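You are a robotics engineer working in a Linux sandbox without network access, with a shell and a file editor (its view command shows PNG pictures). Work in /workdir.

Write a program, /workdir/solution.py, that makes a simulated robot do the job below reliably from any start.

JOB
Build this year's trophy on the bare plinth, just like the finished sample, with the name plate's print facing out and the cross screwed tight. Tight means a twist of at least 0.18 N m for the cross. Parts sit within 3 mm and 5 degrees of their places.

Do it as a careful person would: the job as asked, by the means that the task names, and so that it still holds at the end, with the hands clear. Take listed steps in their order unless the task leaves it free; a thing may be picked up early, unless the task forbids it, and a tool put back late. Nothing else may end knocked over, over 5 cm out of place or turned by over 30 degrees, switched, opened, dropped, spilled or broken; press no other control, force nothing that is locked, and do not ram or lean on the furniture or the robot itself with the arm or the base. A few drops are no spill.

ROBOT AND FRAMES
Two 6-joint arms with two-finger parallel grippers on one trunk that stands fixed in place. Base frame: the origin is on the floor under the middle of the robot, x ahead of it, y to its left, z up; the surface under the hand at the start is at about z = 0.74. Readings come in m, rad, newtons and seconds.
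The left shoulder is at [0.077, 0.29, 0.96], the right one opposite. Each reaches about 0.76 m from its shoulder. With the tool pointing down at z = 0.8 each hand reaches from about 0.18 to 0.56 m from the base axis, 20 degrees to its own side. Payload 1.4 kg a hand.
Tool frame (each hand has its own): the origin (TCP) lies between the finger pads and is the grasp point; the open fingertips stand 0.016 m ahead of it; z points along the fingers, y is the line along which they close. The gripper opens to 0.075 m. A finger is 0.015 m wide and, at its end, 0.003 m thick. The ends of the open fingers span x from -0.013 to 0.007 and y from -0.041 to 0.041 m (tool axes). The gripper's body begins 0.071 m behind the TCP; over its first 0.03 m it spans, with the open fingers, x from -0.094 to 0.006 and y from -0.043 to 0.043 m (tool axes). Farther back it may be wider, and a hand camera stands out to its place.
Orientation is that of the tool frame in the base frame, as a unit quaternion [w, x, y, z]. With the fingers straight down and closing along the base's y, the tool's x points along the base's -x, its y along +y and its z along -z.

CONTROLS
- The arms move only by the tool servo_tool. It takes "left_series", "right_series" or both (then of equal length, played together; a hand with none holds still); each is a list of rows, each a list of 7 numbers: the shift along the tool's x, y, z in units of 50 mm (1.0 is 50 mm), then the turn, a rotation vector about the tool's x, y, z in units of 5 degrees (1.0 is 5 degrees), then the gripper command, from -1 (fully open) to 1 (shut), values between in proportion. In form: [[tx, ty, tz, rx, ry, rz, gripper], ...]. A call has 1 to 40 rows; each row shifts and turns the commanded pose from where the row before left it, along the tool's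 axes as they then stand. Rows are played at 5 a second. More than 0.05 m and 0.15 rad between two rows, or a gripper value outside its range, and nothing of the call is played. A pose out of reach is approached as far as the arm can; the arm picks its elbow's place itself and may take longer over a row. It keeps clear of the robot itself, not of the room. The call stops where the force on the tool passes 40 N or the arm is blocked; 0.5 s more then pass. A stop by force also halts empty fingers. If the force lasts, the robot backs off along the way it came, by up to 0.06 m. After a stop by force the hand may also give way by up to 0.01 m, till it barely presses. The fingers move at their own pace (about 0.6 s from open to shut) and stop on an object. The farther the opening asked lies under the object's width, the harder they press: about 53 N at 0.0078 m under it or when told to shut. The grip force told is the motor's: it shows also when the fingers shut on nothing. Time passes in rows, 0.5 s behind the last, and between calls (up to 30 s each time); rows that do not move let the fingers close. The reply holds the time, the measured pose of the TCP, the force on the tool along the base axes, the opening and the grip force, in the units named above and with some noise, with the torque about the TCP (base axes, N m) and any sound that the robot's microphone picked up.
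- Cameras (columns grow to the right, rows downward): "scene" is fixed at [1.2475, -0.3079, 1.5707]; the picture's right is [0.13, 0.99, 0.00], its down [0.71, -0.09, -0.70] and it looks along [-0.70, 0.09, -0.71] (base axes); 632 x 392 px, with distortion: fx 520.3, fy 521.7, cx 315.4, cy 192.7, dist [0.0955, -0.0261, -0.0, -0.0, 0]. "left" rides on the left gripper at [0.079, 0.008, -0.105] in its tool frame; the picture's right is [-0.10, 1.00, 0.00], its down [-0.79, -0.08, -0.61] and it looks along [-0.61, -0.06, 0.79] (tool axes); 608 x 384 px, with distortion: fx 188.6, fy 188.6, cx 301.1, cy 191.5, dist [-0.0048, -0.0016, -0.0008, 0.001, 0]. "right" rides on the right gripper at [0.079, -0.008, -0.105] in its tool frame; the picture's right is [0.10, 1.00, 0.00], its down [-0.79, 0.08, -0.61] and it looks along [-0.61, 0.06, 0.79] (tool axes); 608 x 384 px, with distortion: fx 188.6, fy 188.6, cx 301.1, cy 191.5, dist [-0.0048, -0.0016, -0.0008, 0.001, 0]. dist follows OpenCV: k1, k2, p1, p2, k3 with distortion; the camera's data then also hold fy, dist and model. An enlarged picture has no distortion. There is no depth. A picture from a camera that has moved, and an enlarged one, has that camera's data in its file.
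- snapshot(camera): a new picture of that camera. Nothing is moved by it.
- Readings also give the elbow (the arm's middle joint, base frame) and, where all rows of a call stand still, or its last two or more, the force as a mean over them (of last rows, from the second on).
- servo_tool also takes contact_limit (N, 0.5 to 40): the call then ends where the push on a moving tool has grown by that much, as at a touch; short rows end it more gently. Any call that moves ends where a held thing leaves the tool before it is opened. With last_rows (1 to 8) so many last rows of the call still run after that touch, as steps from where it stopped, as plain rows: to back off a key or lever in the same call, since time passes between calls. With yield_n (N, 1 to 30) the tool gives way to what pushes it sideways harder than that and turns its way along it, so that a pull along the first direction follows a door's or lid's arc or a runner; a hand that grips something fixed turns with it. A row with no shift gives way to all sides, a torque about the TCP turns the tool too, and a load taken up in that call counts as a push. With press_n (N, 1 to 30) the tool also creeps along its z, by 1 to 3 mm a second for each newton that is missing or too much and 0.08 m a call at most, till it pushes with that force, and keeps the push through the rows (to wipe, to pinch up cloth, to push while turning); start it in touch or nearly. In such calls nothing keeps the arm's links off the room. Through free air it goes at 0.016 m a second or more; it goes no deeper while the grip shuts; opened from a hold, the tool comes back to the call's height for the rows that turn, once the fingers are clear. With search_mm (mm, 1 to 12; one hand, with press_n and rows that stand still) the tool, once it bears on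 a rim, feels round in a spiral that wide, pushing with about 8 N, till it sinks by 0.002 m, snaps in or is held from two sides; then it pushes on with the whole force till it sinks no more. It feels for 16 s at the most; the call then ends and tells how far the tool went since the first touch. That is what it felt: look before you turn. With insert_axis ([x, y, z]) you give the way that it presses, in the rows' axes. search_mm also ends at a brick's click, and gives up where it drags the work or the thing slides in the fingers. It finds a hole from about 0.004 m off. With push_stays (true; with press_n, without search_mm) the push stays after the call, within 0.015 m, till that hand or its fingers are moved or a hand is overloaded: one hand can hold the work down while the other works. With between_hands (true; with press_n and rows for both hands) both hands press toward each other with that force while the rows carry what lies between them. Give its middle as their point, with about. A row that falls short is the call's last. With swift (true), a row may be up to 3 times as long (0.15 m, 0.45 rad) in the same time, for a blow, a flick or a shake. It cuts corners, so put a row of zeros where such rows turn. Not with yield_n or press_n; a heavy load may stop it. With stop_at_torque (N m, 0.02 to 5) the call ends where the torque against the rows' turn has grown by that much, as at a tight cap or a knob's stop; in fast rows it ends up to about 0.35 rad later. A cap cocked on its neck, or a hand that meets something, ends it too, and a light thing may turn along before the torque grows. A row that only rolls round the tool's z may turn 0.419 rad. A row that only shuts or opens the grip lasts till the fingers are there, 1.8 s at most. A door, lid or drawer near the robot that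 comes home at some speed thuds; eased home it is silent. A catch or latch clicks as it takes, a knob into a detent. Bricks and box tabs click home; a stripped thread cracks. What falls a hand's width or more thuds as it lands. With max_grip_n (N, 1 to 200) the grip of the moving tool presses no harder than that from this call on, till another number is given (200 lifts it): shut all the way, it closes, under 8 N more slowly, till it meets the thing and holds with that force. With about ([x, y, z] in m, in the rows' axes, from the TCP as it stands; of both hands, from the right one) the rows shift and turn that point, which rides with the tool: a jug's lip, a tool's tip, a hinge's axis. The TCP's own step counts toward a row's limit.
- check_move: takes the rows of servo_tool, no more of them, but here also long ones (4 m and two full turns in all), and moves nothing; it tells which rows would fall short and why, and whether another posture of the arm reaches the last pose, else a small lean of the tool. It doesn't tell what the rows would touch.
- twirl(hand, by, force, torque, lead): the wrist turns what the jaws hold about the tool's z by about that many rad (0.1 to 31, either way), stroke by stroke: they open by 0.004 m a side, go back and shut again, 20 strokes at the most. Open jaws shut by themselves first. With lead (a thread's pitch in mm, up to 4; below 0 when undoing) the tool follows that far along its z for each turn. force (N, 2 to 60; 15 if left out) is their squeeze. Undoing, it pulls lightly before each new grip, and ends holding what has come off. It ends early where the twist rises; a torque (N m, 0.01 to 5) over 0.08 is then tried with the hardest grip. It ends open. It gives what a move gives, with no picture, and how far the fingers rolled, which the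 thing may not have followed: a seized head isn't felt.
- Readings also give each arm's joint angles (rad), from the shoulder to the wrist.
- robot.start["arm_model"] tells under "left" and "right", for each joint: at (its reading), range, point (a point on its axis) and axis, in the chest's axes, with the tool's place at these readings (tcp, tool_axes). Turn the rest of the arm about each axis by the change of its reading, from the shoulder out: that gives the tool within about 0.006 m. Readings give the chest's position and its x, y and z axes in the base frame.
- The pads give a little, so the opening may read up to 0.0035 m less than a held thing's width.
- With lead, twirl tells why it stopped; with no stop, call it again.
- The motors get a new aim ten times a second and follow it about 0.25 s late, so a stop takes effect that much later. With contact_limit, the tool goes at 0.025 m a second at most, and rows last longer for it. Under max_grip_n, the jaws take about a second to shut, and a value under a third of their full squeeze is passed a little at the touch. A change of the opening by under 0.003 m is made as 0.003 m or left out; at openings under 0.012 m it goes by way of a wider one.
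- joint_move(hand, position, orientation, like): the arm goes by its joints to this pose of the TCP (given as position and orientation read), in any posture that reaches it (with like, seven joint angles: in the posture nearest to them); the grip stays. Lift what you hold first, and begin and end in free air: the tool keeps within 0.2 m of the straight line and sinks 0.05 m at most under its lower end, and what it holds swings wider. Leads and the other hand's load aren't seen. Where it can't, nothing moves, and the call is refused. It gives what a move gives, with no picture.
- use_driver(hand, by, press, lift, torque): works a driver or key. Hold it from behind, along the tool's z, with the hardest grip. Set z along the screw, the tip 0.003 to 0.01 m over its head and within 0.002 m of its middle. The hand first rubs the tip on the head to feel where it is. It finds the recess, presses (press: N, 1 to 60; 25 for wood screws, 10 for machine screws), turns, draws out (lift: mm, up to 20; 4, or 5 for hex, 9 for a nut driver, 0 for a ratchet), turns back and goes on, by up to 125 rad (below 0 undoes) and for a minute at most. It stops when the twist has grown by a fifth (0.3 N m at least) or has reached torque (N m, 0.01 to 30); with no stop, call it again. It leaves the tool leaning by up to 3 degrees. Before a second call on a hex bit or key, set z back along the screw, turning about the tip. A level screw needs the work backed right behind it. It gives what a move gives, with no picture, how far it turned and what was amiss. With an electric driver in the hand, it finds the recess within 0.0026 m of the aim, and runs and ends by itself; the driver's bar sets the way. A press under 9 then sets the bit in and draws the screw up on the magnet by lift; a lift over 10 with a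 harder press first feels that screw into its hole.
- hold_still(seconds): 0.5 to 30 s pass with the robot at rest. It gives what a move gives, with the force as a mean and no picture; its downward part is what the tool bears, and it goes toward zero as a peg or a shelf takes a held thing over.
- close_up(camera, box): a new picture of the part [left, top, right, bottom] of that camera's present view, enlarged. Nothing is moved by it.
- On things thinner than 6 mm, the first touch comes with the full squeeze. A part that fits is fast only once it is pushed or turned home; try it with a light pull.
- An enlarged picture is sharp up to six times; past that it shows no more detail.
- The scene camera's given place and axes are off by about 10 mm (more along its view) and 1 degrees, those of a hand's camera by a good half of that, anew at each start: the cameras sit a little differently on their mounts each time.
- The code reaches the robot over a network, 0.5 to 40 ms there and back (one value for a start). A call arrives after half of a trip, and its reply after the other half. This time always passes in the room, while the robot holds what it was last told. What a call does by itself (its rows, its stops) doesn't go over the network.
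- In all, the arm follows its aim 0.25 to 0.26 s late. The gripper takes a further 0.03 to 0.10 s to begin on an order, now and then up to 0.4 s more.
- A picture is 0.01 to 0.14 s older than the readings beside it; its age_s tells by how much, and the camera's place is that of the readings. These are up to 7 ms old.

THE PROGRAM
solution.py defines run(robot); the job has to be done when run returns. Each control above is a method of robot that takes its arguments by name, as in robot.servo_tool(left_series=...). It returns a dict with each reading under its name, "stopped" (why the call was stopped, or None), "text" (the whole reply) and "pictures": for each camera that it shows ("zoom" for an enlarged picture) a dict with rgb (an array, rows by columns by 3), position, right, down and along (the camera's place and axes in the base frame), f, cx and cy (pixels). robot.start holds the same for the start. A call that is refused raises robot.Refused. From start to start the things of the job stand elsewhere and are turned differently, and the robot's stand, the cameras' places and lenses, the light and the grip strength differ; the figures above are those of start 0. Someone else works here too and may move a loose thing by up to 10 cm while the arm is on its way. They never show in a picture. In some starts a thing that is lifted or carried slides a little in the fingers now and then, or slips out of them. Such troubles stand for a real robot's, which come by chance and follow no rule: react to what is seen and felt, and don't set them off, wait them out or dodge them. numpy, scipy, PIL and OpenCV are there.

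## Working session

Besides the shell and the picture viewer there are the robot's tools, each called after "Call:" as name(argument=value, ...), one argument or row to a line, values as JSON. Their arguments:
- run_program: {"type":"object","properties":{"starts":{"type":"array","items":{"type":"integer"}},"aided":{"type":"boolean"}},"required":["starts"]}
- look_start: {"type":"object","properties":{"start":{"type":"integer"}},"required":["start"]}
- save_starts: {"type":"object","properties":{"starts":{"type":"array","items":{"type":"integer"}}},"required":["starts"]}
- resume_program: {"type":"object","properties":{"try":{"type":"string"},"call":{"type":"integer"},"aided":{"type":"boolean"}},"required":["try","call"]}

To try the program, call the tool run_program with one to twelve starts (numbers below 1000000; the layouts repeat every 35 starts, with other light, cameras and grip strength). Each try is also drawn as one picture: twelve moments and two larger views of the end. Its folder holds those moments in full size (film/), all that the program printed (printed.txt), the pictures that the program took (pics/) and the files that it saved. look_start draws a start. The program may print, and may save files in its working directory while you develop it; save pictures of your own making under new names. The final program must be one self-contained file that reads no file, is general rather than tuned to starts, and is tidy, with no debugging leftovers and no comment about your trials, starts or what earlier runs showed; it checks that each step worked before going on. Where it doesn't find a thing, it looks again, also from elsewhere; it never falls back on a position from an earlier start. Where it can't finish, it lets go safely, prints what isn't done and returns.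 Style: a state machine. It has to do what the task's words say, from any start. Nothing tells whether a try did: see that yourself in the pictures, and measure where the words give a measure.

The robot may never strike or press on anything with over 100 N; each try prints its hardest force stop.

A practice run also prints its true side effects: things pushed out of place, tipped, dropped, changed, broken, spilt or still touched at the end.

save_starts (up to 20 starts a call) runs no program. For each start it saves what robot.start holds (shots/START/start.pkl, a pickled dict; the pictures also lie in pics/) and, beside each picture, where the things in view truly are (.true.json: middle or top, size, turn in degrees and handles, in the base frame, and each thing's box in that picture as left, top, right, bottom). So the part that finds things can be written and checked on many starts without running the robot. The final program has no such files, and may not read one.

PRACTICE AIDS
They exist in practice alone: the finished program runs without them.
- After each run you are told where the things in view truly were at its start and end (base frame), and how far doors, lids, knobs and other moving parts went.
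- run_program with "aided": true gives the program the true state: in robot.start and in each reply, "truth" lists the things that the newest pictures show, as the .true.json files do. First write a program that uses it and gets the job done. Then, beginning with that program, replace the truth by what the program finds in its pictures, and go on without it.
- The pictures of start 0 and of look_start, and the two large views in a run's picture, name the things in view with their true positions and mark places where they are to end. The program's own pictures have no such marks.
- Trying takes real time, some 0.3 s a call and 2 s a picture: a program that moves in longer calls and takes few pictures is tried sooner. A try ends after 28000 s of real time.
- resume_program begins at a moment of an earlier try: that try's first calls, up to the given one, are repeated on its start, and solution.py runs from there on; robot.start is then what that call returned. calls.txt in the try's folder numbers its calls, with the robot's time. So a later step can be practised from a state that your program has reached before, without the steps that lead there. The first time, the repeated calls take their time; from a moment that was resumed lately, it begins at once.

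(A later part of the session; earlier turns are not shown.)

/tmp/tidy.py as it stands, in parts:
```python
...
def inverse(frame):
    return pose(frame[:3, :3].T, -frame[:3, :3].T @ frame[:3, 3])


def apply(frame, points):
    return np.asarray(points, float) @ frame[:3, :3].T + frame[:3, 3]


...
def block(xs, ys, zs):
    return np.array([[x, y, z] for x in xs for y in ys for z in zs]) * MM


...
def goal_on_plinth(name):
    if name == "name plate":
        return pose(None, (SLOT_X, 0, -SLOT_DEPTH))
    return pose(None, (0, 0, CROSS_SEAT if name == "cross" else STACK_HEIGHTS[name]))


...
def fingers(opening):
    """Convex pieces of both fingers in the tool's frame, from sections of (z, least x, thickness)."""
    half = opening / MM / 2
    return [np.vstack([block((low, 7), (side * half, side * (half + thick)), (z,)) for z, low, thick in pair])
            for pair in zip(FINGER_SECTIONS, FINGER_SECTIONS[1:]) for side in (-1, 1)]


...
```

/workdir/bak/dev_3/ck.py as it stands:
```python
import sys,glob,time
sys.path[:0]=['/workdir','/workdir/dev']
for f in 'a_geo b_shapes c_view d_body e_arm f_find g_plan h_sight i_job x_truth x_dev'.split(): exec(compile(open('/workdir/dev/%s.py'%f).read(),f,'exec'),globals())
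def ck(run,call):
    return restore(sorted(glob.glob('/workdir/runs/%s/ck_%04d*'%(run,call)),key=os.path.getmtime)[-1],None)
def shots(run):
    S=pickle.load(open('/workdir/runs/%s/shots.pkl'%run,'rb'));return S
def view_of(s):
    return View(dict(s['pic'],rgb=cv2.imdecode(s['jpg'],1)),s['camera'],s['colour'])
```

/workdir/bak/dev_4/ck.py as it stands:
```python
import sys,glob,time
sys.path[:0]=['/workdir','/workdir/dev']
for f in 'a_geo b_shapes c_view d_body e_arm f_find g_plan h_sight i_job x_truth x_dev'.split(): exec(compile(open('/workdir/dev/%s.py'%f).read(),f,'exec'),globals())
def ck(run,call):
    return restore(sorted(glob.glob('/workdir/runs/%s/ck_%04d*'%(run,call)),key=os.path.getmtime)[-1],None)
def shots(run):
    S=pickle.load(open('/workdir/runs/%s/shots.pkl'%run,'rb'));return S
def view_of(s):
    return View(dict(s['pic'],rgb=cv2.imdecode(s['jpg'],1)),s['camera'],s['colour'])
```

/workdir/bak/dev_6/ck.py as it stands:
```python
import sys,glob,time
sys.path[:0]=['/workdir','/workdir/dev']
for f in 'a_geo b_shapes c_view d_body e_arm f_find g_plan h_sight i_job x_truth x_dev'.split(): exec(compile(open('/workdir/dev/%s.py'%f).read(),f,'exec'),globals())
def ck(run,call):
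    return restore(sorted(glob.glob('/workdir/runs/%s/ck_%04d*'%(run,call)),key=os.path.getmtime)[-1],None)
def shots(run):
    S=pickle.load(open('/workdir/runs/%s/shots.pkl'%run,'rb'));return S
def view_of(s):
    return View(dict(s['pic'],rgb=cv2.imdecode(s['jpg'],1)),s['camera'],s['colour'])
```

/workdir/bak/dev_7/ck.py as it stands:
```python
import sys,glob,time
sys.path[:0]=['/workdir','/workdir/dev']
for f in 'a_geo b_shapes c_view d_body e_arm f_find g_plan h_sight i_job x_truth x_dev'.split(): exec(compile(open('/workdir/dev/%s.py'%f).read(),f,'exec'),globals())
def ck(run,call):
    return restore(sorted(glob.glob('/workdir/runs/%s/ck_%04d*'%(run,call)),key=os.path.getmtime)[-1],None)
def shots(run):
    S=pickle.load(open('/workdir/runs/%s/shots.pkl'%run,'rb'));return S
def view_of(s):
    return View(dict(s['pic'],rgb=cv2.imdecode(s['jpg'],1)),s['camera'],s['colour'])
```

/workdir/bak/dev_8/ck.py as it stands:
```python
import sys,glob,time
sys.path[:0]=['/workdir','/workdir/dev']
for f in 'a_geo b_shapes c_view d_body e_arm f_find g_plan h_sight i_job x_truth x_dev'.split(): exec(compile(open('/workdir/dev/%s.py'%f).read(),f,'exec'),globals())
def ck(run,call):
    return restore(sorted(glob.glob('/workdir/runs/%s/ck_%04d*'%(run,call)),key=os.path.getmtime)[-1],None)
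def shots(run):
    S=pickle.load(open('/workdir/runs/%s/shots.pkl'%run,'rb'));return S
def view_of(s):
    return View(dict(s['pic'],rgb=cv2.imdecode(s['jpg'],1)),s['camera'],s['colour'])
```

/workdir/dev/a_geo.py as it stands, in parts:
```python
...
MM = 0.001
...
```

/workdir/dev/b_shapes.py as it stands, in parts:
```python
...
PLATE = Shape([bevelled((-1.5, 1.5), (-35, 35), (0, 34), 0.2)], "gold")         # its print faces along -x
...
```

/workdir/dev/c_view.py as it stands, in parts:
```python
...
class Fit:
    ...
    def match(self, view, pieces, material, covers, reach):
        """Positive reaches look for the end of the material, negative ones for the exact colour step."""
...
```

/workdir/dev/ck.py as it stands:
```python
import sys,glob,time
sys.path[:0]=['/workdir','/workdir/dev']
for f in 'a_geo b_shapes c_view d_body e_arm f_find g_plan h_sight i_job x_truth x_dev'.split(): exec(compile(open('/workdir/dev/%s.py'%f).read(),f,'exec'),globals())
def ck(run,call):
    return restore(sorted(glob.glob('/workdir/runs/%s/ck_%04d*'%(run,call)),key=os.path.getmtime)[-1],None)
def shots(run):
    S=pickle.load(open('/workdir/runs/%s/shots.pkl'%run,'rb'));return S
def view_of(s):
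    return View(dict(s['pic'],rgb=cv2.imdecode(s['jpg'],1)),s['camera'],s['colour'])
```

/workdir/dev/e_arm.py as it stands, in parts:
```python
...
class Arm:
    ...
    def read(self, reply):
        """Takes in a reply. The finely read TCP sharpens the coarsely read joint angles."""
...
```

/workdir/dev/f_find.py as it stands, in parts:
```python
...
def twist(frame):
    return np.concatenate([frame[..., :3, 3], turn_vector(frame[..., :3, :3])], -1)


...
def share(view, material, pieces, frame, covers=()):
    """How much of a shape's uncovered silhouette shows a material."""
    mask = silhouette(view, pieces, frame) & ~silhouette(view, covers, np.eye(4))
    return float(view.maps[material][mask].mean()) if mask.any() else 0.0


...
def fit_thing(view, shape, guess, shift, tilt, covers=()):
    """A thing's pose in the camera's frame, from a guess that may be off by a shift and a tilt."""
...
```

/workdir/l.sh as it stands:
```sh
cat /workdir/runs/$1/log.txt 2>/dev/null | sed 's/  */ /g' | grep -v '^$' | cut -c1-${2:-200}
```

View /workdir/v/a.png

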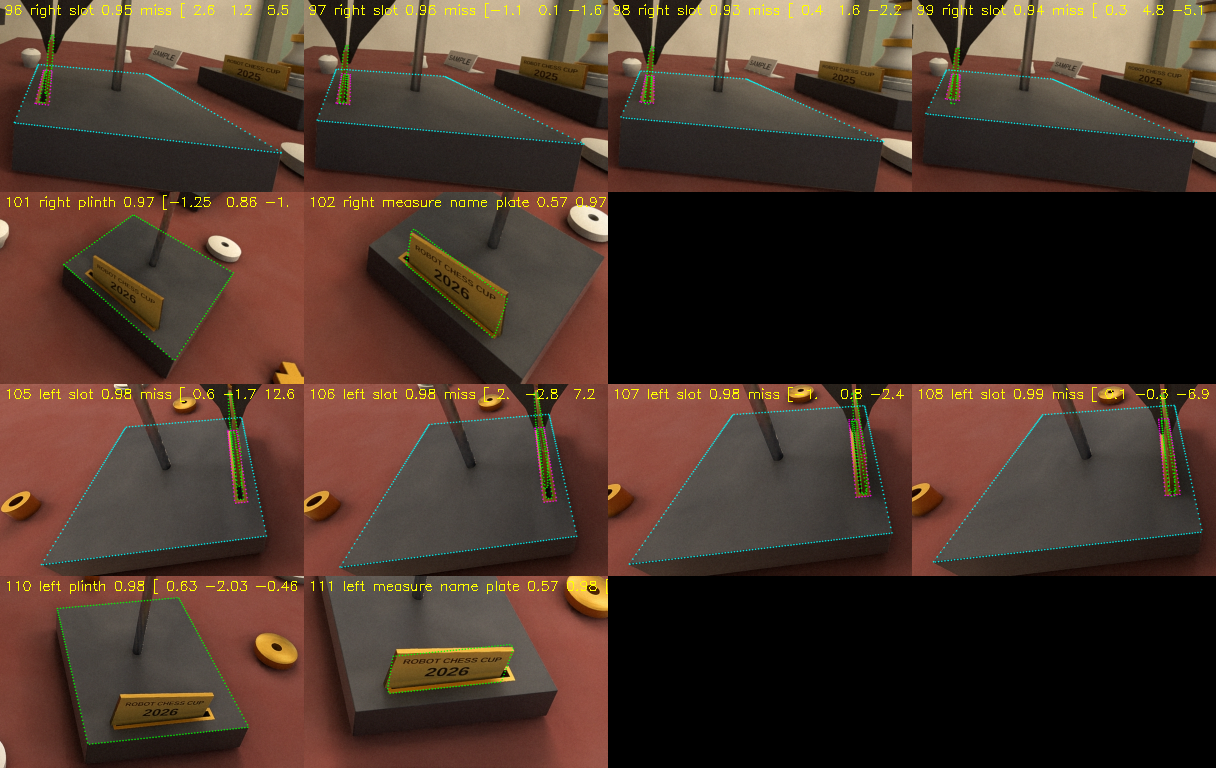

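```bash
cd /workdir && cat > dev/t78.py <<'EOF'
from ck import *
import re
for run in sorted(glob.glob('runs/05[028]_start*')):
    S=shots(run[5:]);L=open(run+'/log.txt').read().split('\n');state=None
    for l in L:
        if ' == ' in l: state=l.split(' == ')[1]
        m=re.match(r'\d+\[(\d+)\] measure name plate',l)
        if m and (state=='VERIFY name plate' or state.startswith('INSPECT')):
            i=int(m.group(1));pl=S[i-1]['fits'][0][1];v=view_of(S[i]);g=pl@goal_on_plinth('name plate')
            cov=[apply(inverse(S[i]['mount']),p) for p in fingers(S[i]['w'])]+[apply(g,block((-2,2),(-38,38),(-1,9)))]
            f=fit_thing(v,PLATE,g,.003,(.08,.02,.05),cov)
            print(run[5:],i,state[:4],'%.2f %.2f'%(f.support,share(v,'gold',PLATE.pieces,f.frame,cov)),(twist(inverse(g)@f.frame)/MM).round(1))
EOF
OMP_NUM_THREADS=1 python3 dev/t78.py | sed 's/  */ /g'
```

```text
050_start100 53 VERI 1.00 0.97 [-0.2 0.7 -0.1 1.5 0.7 1.7]
050_start100 225 INSP 0.96 0.99 [ 0.7 0.2 -1.2 13.8 3.9 8.7]
050_start102 54 VERI 1.00 0.98 [-0.2 0.6 -0. -0.2 -5.5 -1.8]
050_start70 56 VERI 1.00 0.98 [-0.3 0.4 0.1 -2.1 -6. -4.1]
050_start70 229 INSP 0.98 0.99 [ -0.3 0.6 0.6 -12.3 -2. -6.2]
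050_start71 59 VERI 0.99 0.99 [-0.3 -0. 0.1 2.7 -1. 4.7]
050_start71 242 INSP 0.97 1.00 [ 0.8 -0.9 -2. 7.1 6.1 7.5]
050_start73 49 VERI 1.00 0.98 [-0.5 0.7 0.2 -0.7 -5.4 -3.6]
050_start73 237 INSP 0.95 1.00 [ 0.8 0. -1.5 11.9 5.5 8.6]
050_start74 56 VERI 1.00 0.97 [-0.2 0.8 -0. 1. -0.6 1.2]
050_start74 240 INSP 0.97 1.00 [ 0.6 0.1 -1.3 17.9 3.7 10.4]
050_start77 56 VERI 1.00 0.95 [-0.5 -0.4 0.1 1.3 -0. 0.5]
050_start77 227 INSP 0.96 1.00 [ 0.5 -1.4 -0.9 5.9 5.1 3.8]
050_start79 51 VERI 0.99 0.97 [-0.3 0.7 -0. -0.4 -1.1 -3. ]
050_start82 54 VERI 1.00 0.97 [-0.1 0.6 -0.3 -0.8 -1.9 -4.1]
050_start82 234 INSP 0.98 1.00 [ 0.9 -0.6 -1.4 7.5 8.6 4. ]
050_start84 54 VERI 0.98 1.00 [ 1.1 0.7 -1.6 -13.5 4.1 -12.5]
050_start84 262 INSP 0.97 0.99 [ 0.4 -0. 0.5 -7.1 -0.1 -3. ]
050_start97 50 VERI 1.00 0.97 [-0.2 0.4 -0.2 -6.1 -3.2 -9.9]
050_start97 228 INSP 0.95 0.99 [ 0.5 0. -2. 13.3 2.6 6.7]
050_start99 55 VERI 1.00 0.92 [-0.4 0.6 -0. -3.3 -2.6 -8.1]
050_start99 241 INSP 0.98 1.00 [ 0.9 -0.6 -1.5 12.1 7.9 8. ]
052_start212 50 VERI 0.99 0.96 [-0.2 0.3 -0.2 -2.3 -3.1 -4.4]
052_start212 220 INSP 0.97 1.00 [ 0.8 -0.6 -1.7 5.7 5.7 3.1]
052_start216 56 VERI 0.97 0.98 [-0. -0.1 -0.1 4.4 -3.7 5.1]
052_start216 251 INSP 1.00 0.99 [-0.6 0.2 1. -6.6 -4.2 -5.4]
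052_start218 52 VERI 0.99 0.92 [-0.4 0.6 -0. -0.9 -1.6 -2.3]
052_start218 232 INSP 0.97 1.00 [ 0.7 0.2 -1.1 3.4 1.3 2.9]
052_start219 73 VERI 1.00 0.97 [-0.2 0.6 -0. 2.3 -1.8 4.8]
052_start219 345 INSP 0.97 0.99 [ 1. -0.6 -1.2 -0.9 4.3 0.8]
052_start220 57 VERI 1.00 0.97 [-0.3 0.7 -0.1 0.6 -1.7 -3.1]
052_start220 238 INSP 0.96 1.00 [ 0.7 -0.1 -0.9 6.5 2.3 1.5]
052_start225 52 VERI 0.99 0.99 [ 0.1 -0.4 -0.1 -0.8 -3.2 3.2]
052_start225 243 INSP 0.97 0.98 [-0.4 -0.1 0.8 -7. -3.4 0. ]
052_start241 54 VERI 0.98 0.97 [ 0.2 0.4 0.1 2.1 -3.5 2. ]
052_start241 229 INSP 0.94 0.99 [ 1.1 -0.1 -1.5 9.3 2. 5.2]
052_start242 50 VERI 1.00 0.98 [-0.2 0.6 -0.1 -1.5 -1.6 -2.5]
052_start242 216 INSP 0.97 1.00 [ 0.8 -0.5 -1.1 11.7 6.1 8.3]
052_start243 52 VERI 0.99 0.96 [ 0.1 0.6 -0.2 -1.9 -5.1 -7.2]
052_start243 239 INSP 0.98 0.99 [ 1. -0.3 -1.9 9.8 6.6 4.1]
052_start244 57 VERI 1.00 0.97 [-0.2 0.6 -0.1 -2.9 -4. -4.8]
052_start244 240 INSP 0.97 1.00 [ 0.8 0. -0.6 9.5 2.6 8.6]Traceback (most recent call last):
  File "/workdir/dev/t78.py", line 8, in <module>
    if m and (state=='VERIFY name plate' or state.startswith('INSPECT')):
                                            ^^^^^^^^^^^^^^^^
AttributeError: 'NoneType' object has no attribute 'startswith'
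```

```bash
cd /workdir && sed -i "s/05\[028\]_start/05[8]_start/; s/state=None/state=''/" dev/t78.py && OMP_NUM_THREADS=1 python3 dev/t78.py | sed 's/  */ /g'; for s in 117 112 119; do echo; sh l.sh 058_start$s 170 | grep -v "survey\|clutter\|identify\|print\|== [CR]\|slot\|watch\|plinth" | tail -n +22 | head -48; done
```

```text
058_start105 64 VERI 1.00 0.97 [-0.2 0.3 -0.1 -3.5 -2.5 -7.3]
058_start106 61 VERI 0.99 0.99 [-0.2 -0.1 0.5 -1. -3. 3. ]
058_start108 52 VERI 0.08 0.08 [ 2.7 -3.6 2.7 -7.5 -0.1 1.3]
058_start108 54 VERI 0.07 0.24 [ 0.1 0.1 0.1 -3.4 0.1 4.9]
058_start108 56 VERI 0.00 0.22 [0. 0. 0. 0. 0. 0.]
058_start108 102 VERI 0.98 1.00 [ 3.3 -3.2 1.3 -132. -3.4 0.6]
058_start109 72 VERI 0.99 0.98 [-0.3 0.5 -0. 1. -0.8 1.2]
058_start112 52 VERI 0.00 0.11 [0. 0. 0. 0. 0. 0.]
058_start112 54 VERI 0.00 0.19 [0. 0. 0. 0. 0. 0.]
058_start112 56 VERI 0.00 0.21 [0. 0. 0. 0. 0. 0.]
058_start112 104 VERI 1.00 0.99 [-0.2 0.5 -0.1 -0. -1.7 -2.1]
058_start117 44 VERI 0.00 0.11 [0. 0. 0. 0. 0. 0.]
058_start117 46 VERI 0.00 0.30 [0. 0. 0. 0. 0. 0.]
058_start117 48 VERI 0.00 0.19 [0. 0. 0. 0. 0. 0.]
058_start118 59 VERI 1.00 0.95 [-0.2 0.1 -0.2 -3.3 0.5 -6.2]
058_start119 49 VERI 0.10 0.27 [-0.9 -0.6 -0.8 14.6 -1.8 -2.9]
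058_start119 51 VERI 0.13 0.37 [ 0.5 0.1 0.2 -0.7 0.6 -3. ]
058_start119 108 VERI 1.00 0.99 [ -0.1 0.6 0.2 0.2 -0.5 -10.1]
058_start121 60 VERI 0.98 0.96 [ 0.1 0.7 -0.2 -0.8 0.7 2.3]
058_start122 46 VERI 0.00 0.67 [-0.2 0.3 -0.1 -3.6 -0.2 -3.3]
058_start122 48 VERI 0.08 0.78 [-0.2 0. 0.1 -5.9 -0.1 -6.6]
058_start122 111 VERI 0.93 0.98 [ 2.5 3.3 1.2 100.9 -7.1 -22.9]
058_start124 69 VERI 0.99 0.99 [ 0.2 -0.5 0.3 1.8 0.9 1.6]
058_start125 80 VERI 1.00 0.98 [ 0.1 -0.1 -0.2 -0.1 -4.4 0.3]

109[41] measure name plate 0.68 0.99 [ 1.9 -0.6 1.6 0.9 -6.6 -0.9]
111[41] settle [ 0.7 -0.2 -0.6 0.1 -0. 0.1]
112[41] closed 69.20 70.08
115[42] measure name plate 0.99 0.91 [ 0.7 0.2 0.9 7.1 -15.9 8.5]
115[42] == INSERT_PLATE name plate
 DROP at row 8 of 28
117[42] TROUBLE the name plate has left the hand
 truth []
125[42] == VERIFY name plate
127[44] measure name plate 0.36 0.17 [ 2.4 -2.8 2.7 -0.2 1.4 -1.1]
133[46] measure name plate 0.42 0.36 [ 1.2 -0.3 0.9 3.4 1.3 0. ]
139[48] measure name plate 0.40 0.26 [ 1.9 1.7 -0. 1.3 3.2 0.1]
139[48] TROUBLE the name plate is not in its place
 truth []
154[50] fallen name plate 1.57 [1.54, 1.57, 1.43, 1.04, 0.94, 0.85, 0.98, 0.68, 0.7, 1.01, 0.72, 0.58] [ 0.42 -0.1 0.75] [-0.95 0.32 0.07]
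159[51] measure name plate 0.69 0.98 [ 4.1 2.8 -4.1 28.5 -108.3 -31.8]
159[51] == PICK name plate
159[51] pick name plate left 12.00 -63.65 115.18 0.05 up [-0.94 0.29 0.16] at [ 0.41 -0.1 0.75] pad [-0. 0. 17.]
166[53] measure name plate 1.00 1.00 [ 6.4 -1.2 4.5 -37. 100.4 -76.9]
169[54] measure name plate 1.00 0.96 [ -0.7 0.9 -0.6 1.3 1.9 -24.5]
169[54] settle [ 0.2 0.4 -0. -1.1 -0.7 -0.3]
170[54] closed 33.00 34.25
173[55] measure name plate 0.98 0.93 [-0.2 -0.1 0. 0.8 5.2 -2.5]
173[55] == SET_DOWN name plate
173[55] TROUBLE there is no free place to put the name plate
 truth []
179[55] == SET_DOWN name plate
179[55] TROUBLE there is no free place to put the name plate
 truth []
184[56] measure name plate 0.98 0.94 [-0. 0. -0. -0.4 -0.7 -0. ]
184[56] == SET_DOWN name plate
184[56] TROUBLE there is no free place to put the name plate
 truth []
187[57] measure name plate 0.98 0.94 [-0. 0. 0. 0.3 0.4 0.1]
187[57] == SET_DOWN name plate
187[57] TROUBLE there is no free place to put the name plate
 truth []
190[58] measure name plate 0.97 0.94 [-0.1 0.1 0. 0.3 0.1 0.4]
190[58] == SET_DOWN name plate
190[58] TROUBLE there is no free place to put the name plate

136[48] measure name plate 0.93 0.99 [ 1.2 0.2 -13.5 2.1 2.7 2.4]
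139[49] measure name plate 0.72 0.99 [ 2.2 -0.3 3.3 13.6 2.4 25.2]
144[49] settle [ 0.2 -0.2 0.9 0.2 0.8 0.4]
145[49] closed 69.20 70.31
148[50] measure name plate 0.94 0.96 [ -1.9 0.1 -0.9 -3.9 -11.1 -36.3]
148[50] == INSERT_PLATE name plate
 DROP at row 9 of 33
150[50] TROUBLE the name plate has left the hand
 truth []
158[50] == VERIFY name plate
160[52] measure name plate 0.36 0.19 [ 2.8 -3.6 1.8 -0.9 0.2 -1.7]
166[54] measure name plate 0.41 0.30 [ 1.1 -1.8 0.8 2.2 -0.6 1.1]
172[56] measure name plate 0.42 0.29 [ 0.9 0.5 0.5 -0.5 0.3 0.4]
172[56] TROUBLE the name plate is not in its place
 truth []
192[59] fallen name plate 1.91 [1.91, 1.89, 1.66, 1.61, 1.61, 1.55, 1.57, 1.9, 1.61, 1.61, 1.08, 1.63] [ 0.64 -0.33 0.74] [-1. -0.01 -0.07]
197[60] measure name plate 1.00 0.99 [ 7.6 -1.4 1.7 -1.5 84.2 -6.1]
197[60] == PICK name plate
197[60] pick name plate right 42.00 -0.07 22.39 0.07 up [ 1. -0.01 0.08] at [ 0.68 -0.33 0.73] pad [ 2.73 -0.02 24.23]
202[62] measure name plate 0.95 0.97 [ 1. -0.6 -1.4 -9.5 0.2 4.2]
205[63] measure name plate 0.99 0.76 [ 0.1 0.7 1.7 19.1 -74. -10.6]
208[63] settle [ 0.4 0.2 -0.7 0.2 0.3 0.3]
222[63] TROUBLE the right hand is held back by something
 truth []
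236[64] measure name plate 0.99 0.99 [-2.6 -0.8 -0.3 -5.3 85.2 2.9]
236[64] == PICK name plate
236[64] pick name plate right 48.00 0.17 22.46 0.07 up [ 1. -0. 0.09] at [ 0.68 -0.33 0.73] pad [ 2.8 -0.01 24.24]
241[66] measure name plate 0.93 0.96 [ 1.1 0.4 -3. -8.3 -4.5 1.4]
244[67] measure name plate 0.59 0.49 [-1.2 0.4 0.1 -8.8 7.7 -1.8]
245[67] settle [-0.2 0.3 0.4 -0.3 0.3 -0.1]
259[67] TROUBLE the right hand is held back by something
 truth []
273[68] measure name plate 0.96 0.99 [-0.2 -0.6 2.7 11.2 -4. 6.8]
273[68] == PICK name plate
273[68] pick name plate right 54.00 -0.13 23.17 0.07 up [ 1. -0.01 0.08] at [ 0.68 -0.33 0.73] pad [ 2.53 -0.03 24.21]
278[70] measure name plate 0.91 0.86 [ 2.7 -0.1 -4.8 -25.7 -6.2 1.5]
281[71] measure name plate 0.95 0.57 [-0.4 0.8 1.2 20.3 0.6 1. ]
292[71] TROUBLE the right hand is held back by something
 truth []
306[72] measure name plate 0.99 0.99 [-4.5 -2.3 2.3 -1.1 56.2 22. ]
306[72] == PICK name plate
306[72] pick name plate right 51.00 -0.52 22.34 0.07 up [ 1. -0. 0.] at [ 0.68 -0.33 0.73] pad [ 4.92 -0. 24. ]
311[74] measure name plate 0.96 0.82 [ 4.2 2. 2.4 11.8 -17.9 3.4]
314[75] measure name plate 0.88 0.35 [-0.2 0.3 -0.6 5. 7. -1. ]
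315[75] settle [-0.4 -0.2 -0.1 0.1 -0.1 -0. ]
317[75] settle [ 0.5 -0.7 -0.1 -0.1 -0.2 -0. ]
320[75] closed 68.80 70.03
323[76] measure name plate 0.97 0.47 [-0.3 0. -0.3 -0.9 9.9 1.3]

90[37] first [0.64 0.02 0.76] 0.99 [True, True, True]
107[42] pick name plate right 15.00 62.50 3.11 0.02 up [0. 0. 1.] at [ 0.34 -0.26 0.74] pad [-0. -0. 24.29]
114[44] measure name plate 0.82 0.99 [ 1.1 -1.2 0.9 -3.1 -7.5 -2.6]
117[45] measure name plate 0.91 0.98 [-0. 0.2 -0.1 1.3 -6. 0.8]
120[45] settle [ 0.1 0.1 1. -0.2 -0.5 -0.1]
121[45] closed 2.50 3.42
124[46] measure name plate 0.99 0.29 [-0.4 1. -1.6 0.6 1.1 -3.3]
124[46] == INSERT_PLATE name plate
 DROP at row 9 of 21
126[46] TROUBLE the name plate has left the hand
 truth []
134[46] == VERIFY name plate
141[49] measure name plate 0.44 0.40 [ 1.6 -0.2 1.1 -1.4 1.7 -0.4]
147[51] measure name plate 0.48 0.45 [-0.1 1.4 0.3 1.1 0.7 -0.2]
147[51] TROUBLE the name plate is not in its place
 truth []
162[53] fallen name plate 1.92 [1.92, 1.92, 1.92, 1.31, 1.51, 1.5, 1.92, 1.5] [ 0.35 -0.1 0.77] [-1. -0.02 0.04]
167[54] measure name plate 1.00 0.99 [ 4.2 0.1 -0.6 8.7 -10.7 -13.3]
167[54] == PICK name plate
167[54] pick name plate right 51.00 76.06 43.67 0.05 up [ 1. -0. -0.] at [ 0.32 -0.09 0.77] pad [ 4.92 -0. 17. ]
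172[56] measure name plate 1.00 0.95 [ 3.9 -0. -0.2 -0.4 1.5 5.4]
175[57] measure name plate 0.95 0.38 [-0.2 -0.9 -0.3 -2. 1.7 3.2]
176[57] settle [-0.1 0.5 0.2 0.1 0.1 -0.1]
179[57] closed 33.00 34.14
182[58] measure name plate 0.95 0.44 [-0.5 -0.2 -0.3 6.8 1.9 -1.7]
182[58] == SET_DOWN name plate
182[58] relay [ 0.27 -0.61 0.74] 51.04 -130.27
185[59] measure name plate 0.99 0.41 [ 0. 1.6 0.1 -8.2 0.6 2. ]
187[59] settle [-0.1 -0.3 -0.3 -0.4 0. -0. ]
 truth []
195[61] fallen name plate 1.81 [1.81, 1.81, 1.81, 1.44, 1.37, 1.79, 0.64, 0.86, 0.61, 0.73, 0.67, 0.46] [ 0.24 -0.59 0.74] [-1. 0.03 0. ]
200[62] measure name plate 0.99 0.99 [ 3.1 1.5 4.7 15.2 18.9 -22.7]
200[62] == PICK name plate
200[62] pick name plate right 48.00 -40.33 21.74 0.07 up [ 1. -0. 0.] at [ 0.27 -0.61 0.74] pad [ 4.94 -0. 24. ]
205[64] measure name plate 0.99 0.82 [ 6.1 3.5 4.1 4.5 -30.1 4.9]
208[65] measure name plate 0.86 0.25 [ 0.4 -0.4 -0.5 0.3 -19.3 5.6]
211[65] settle [ 0.7 -0.5 0.4 0.1 -0.1 0.2]
214[65] settle [ 0.4 -0.4 0.5 0.3 0.1 0. ]
217[65] closed 69.00 70.03
220[66] measure name plate 0.97 0.42 [-0.2 0.1 -1.1 -2.8 -6.3 2.8]
220[66] == SET_DOWN name plate
220[66] relay [ 0.22 -0.44 0.74] -42.03 -39.96
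223[67] measure name plate 1.00 0.45 [-0. 0.3 -0.1 8.9 6.4 -0.3]
225[67] settle [ 0.1 -0.2 -0.2 -0. -0.1 0. ]
 truth []
242[74] fallen name plate 1.55 [1.54, 1.55, 1.55, 1.43, 1.45, 1.29, 1.46, 1.54] [ 0.21 -0.43 0.74] [-0.07 0.03 1. ]
247[75] measure name plate 0.97 0.82 [ -5.1 5.8 -4.2 17.3 23.6 -25.9]
247[75] == PICK name plate
```

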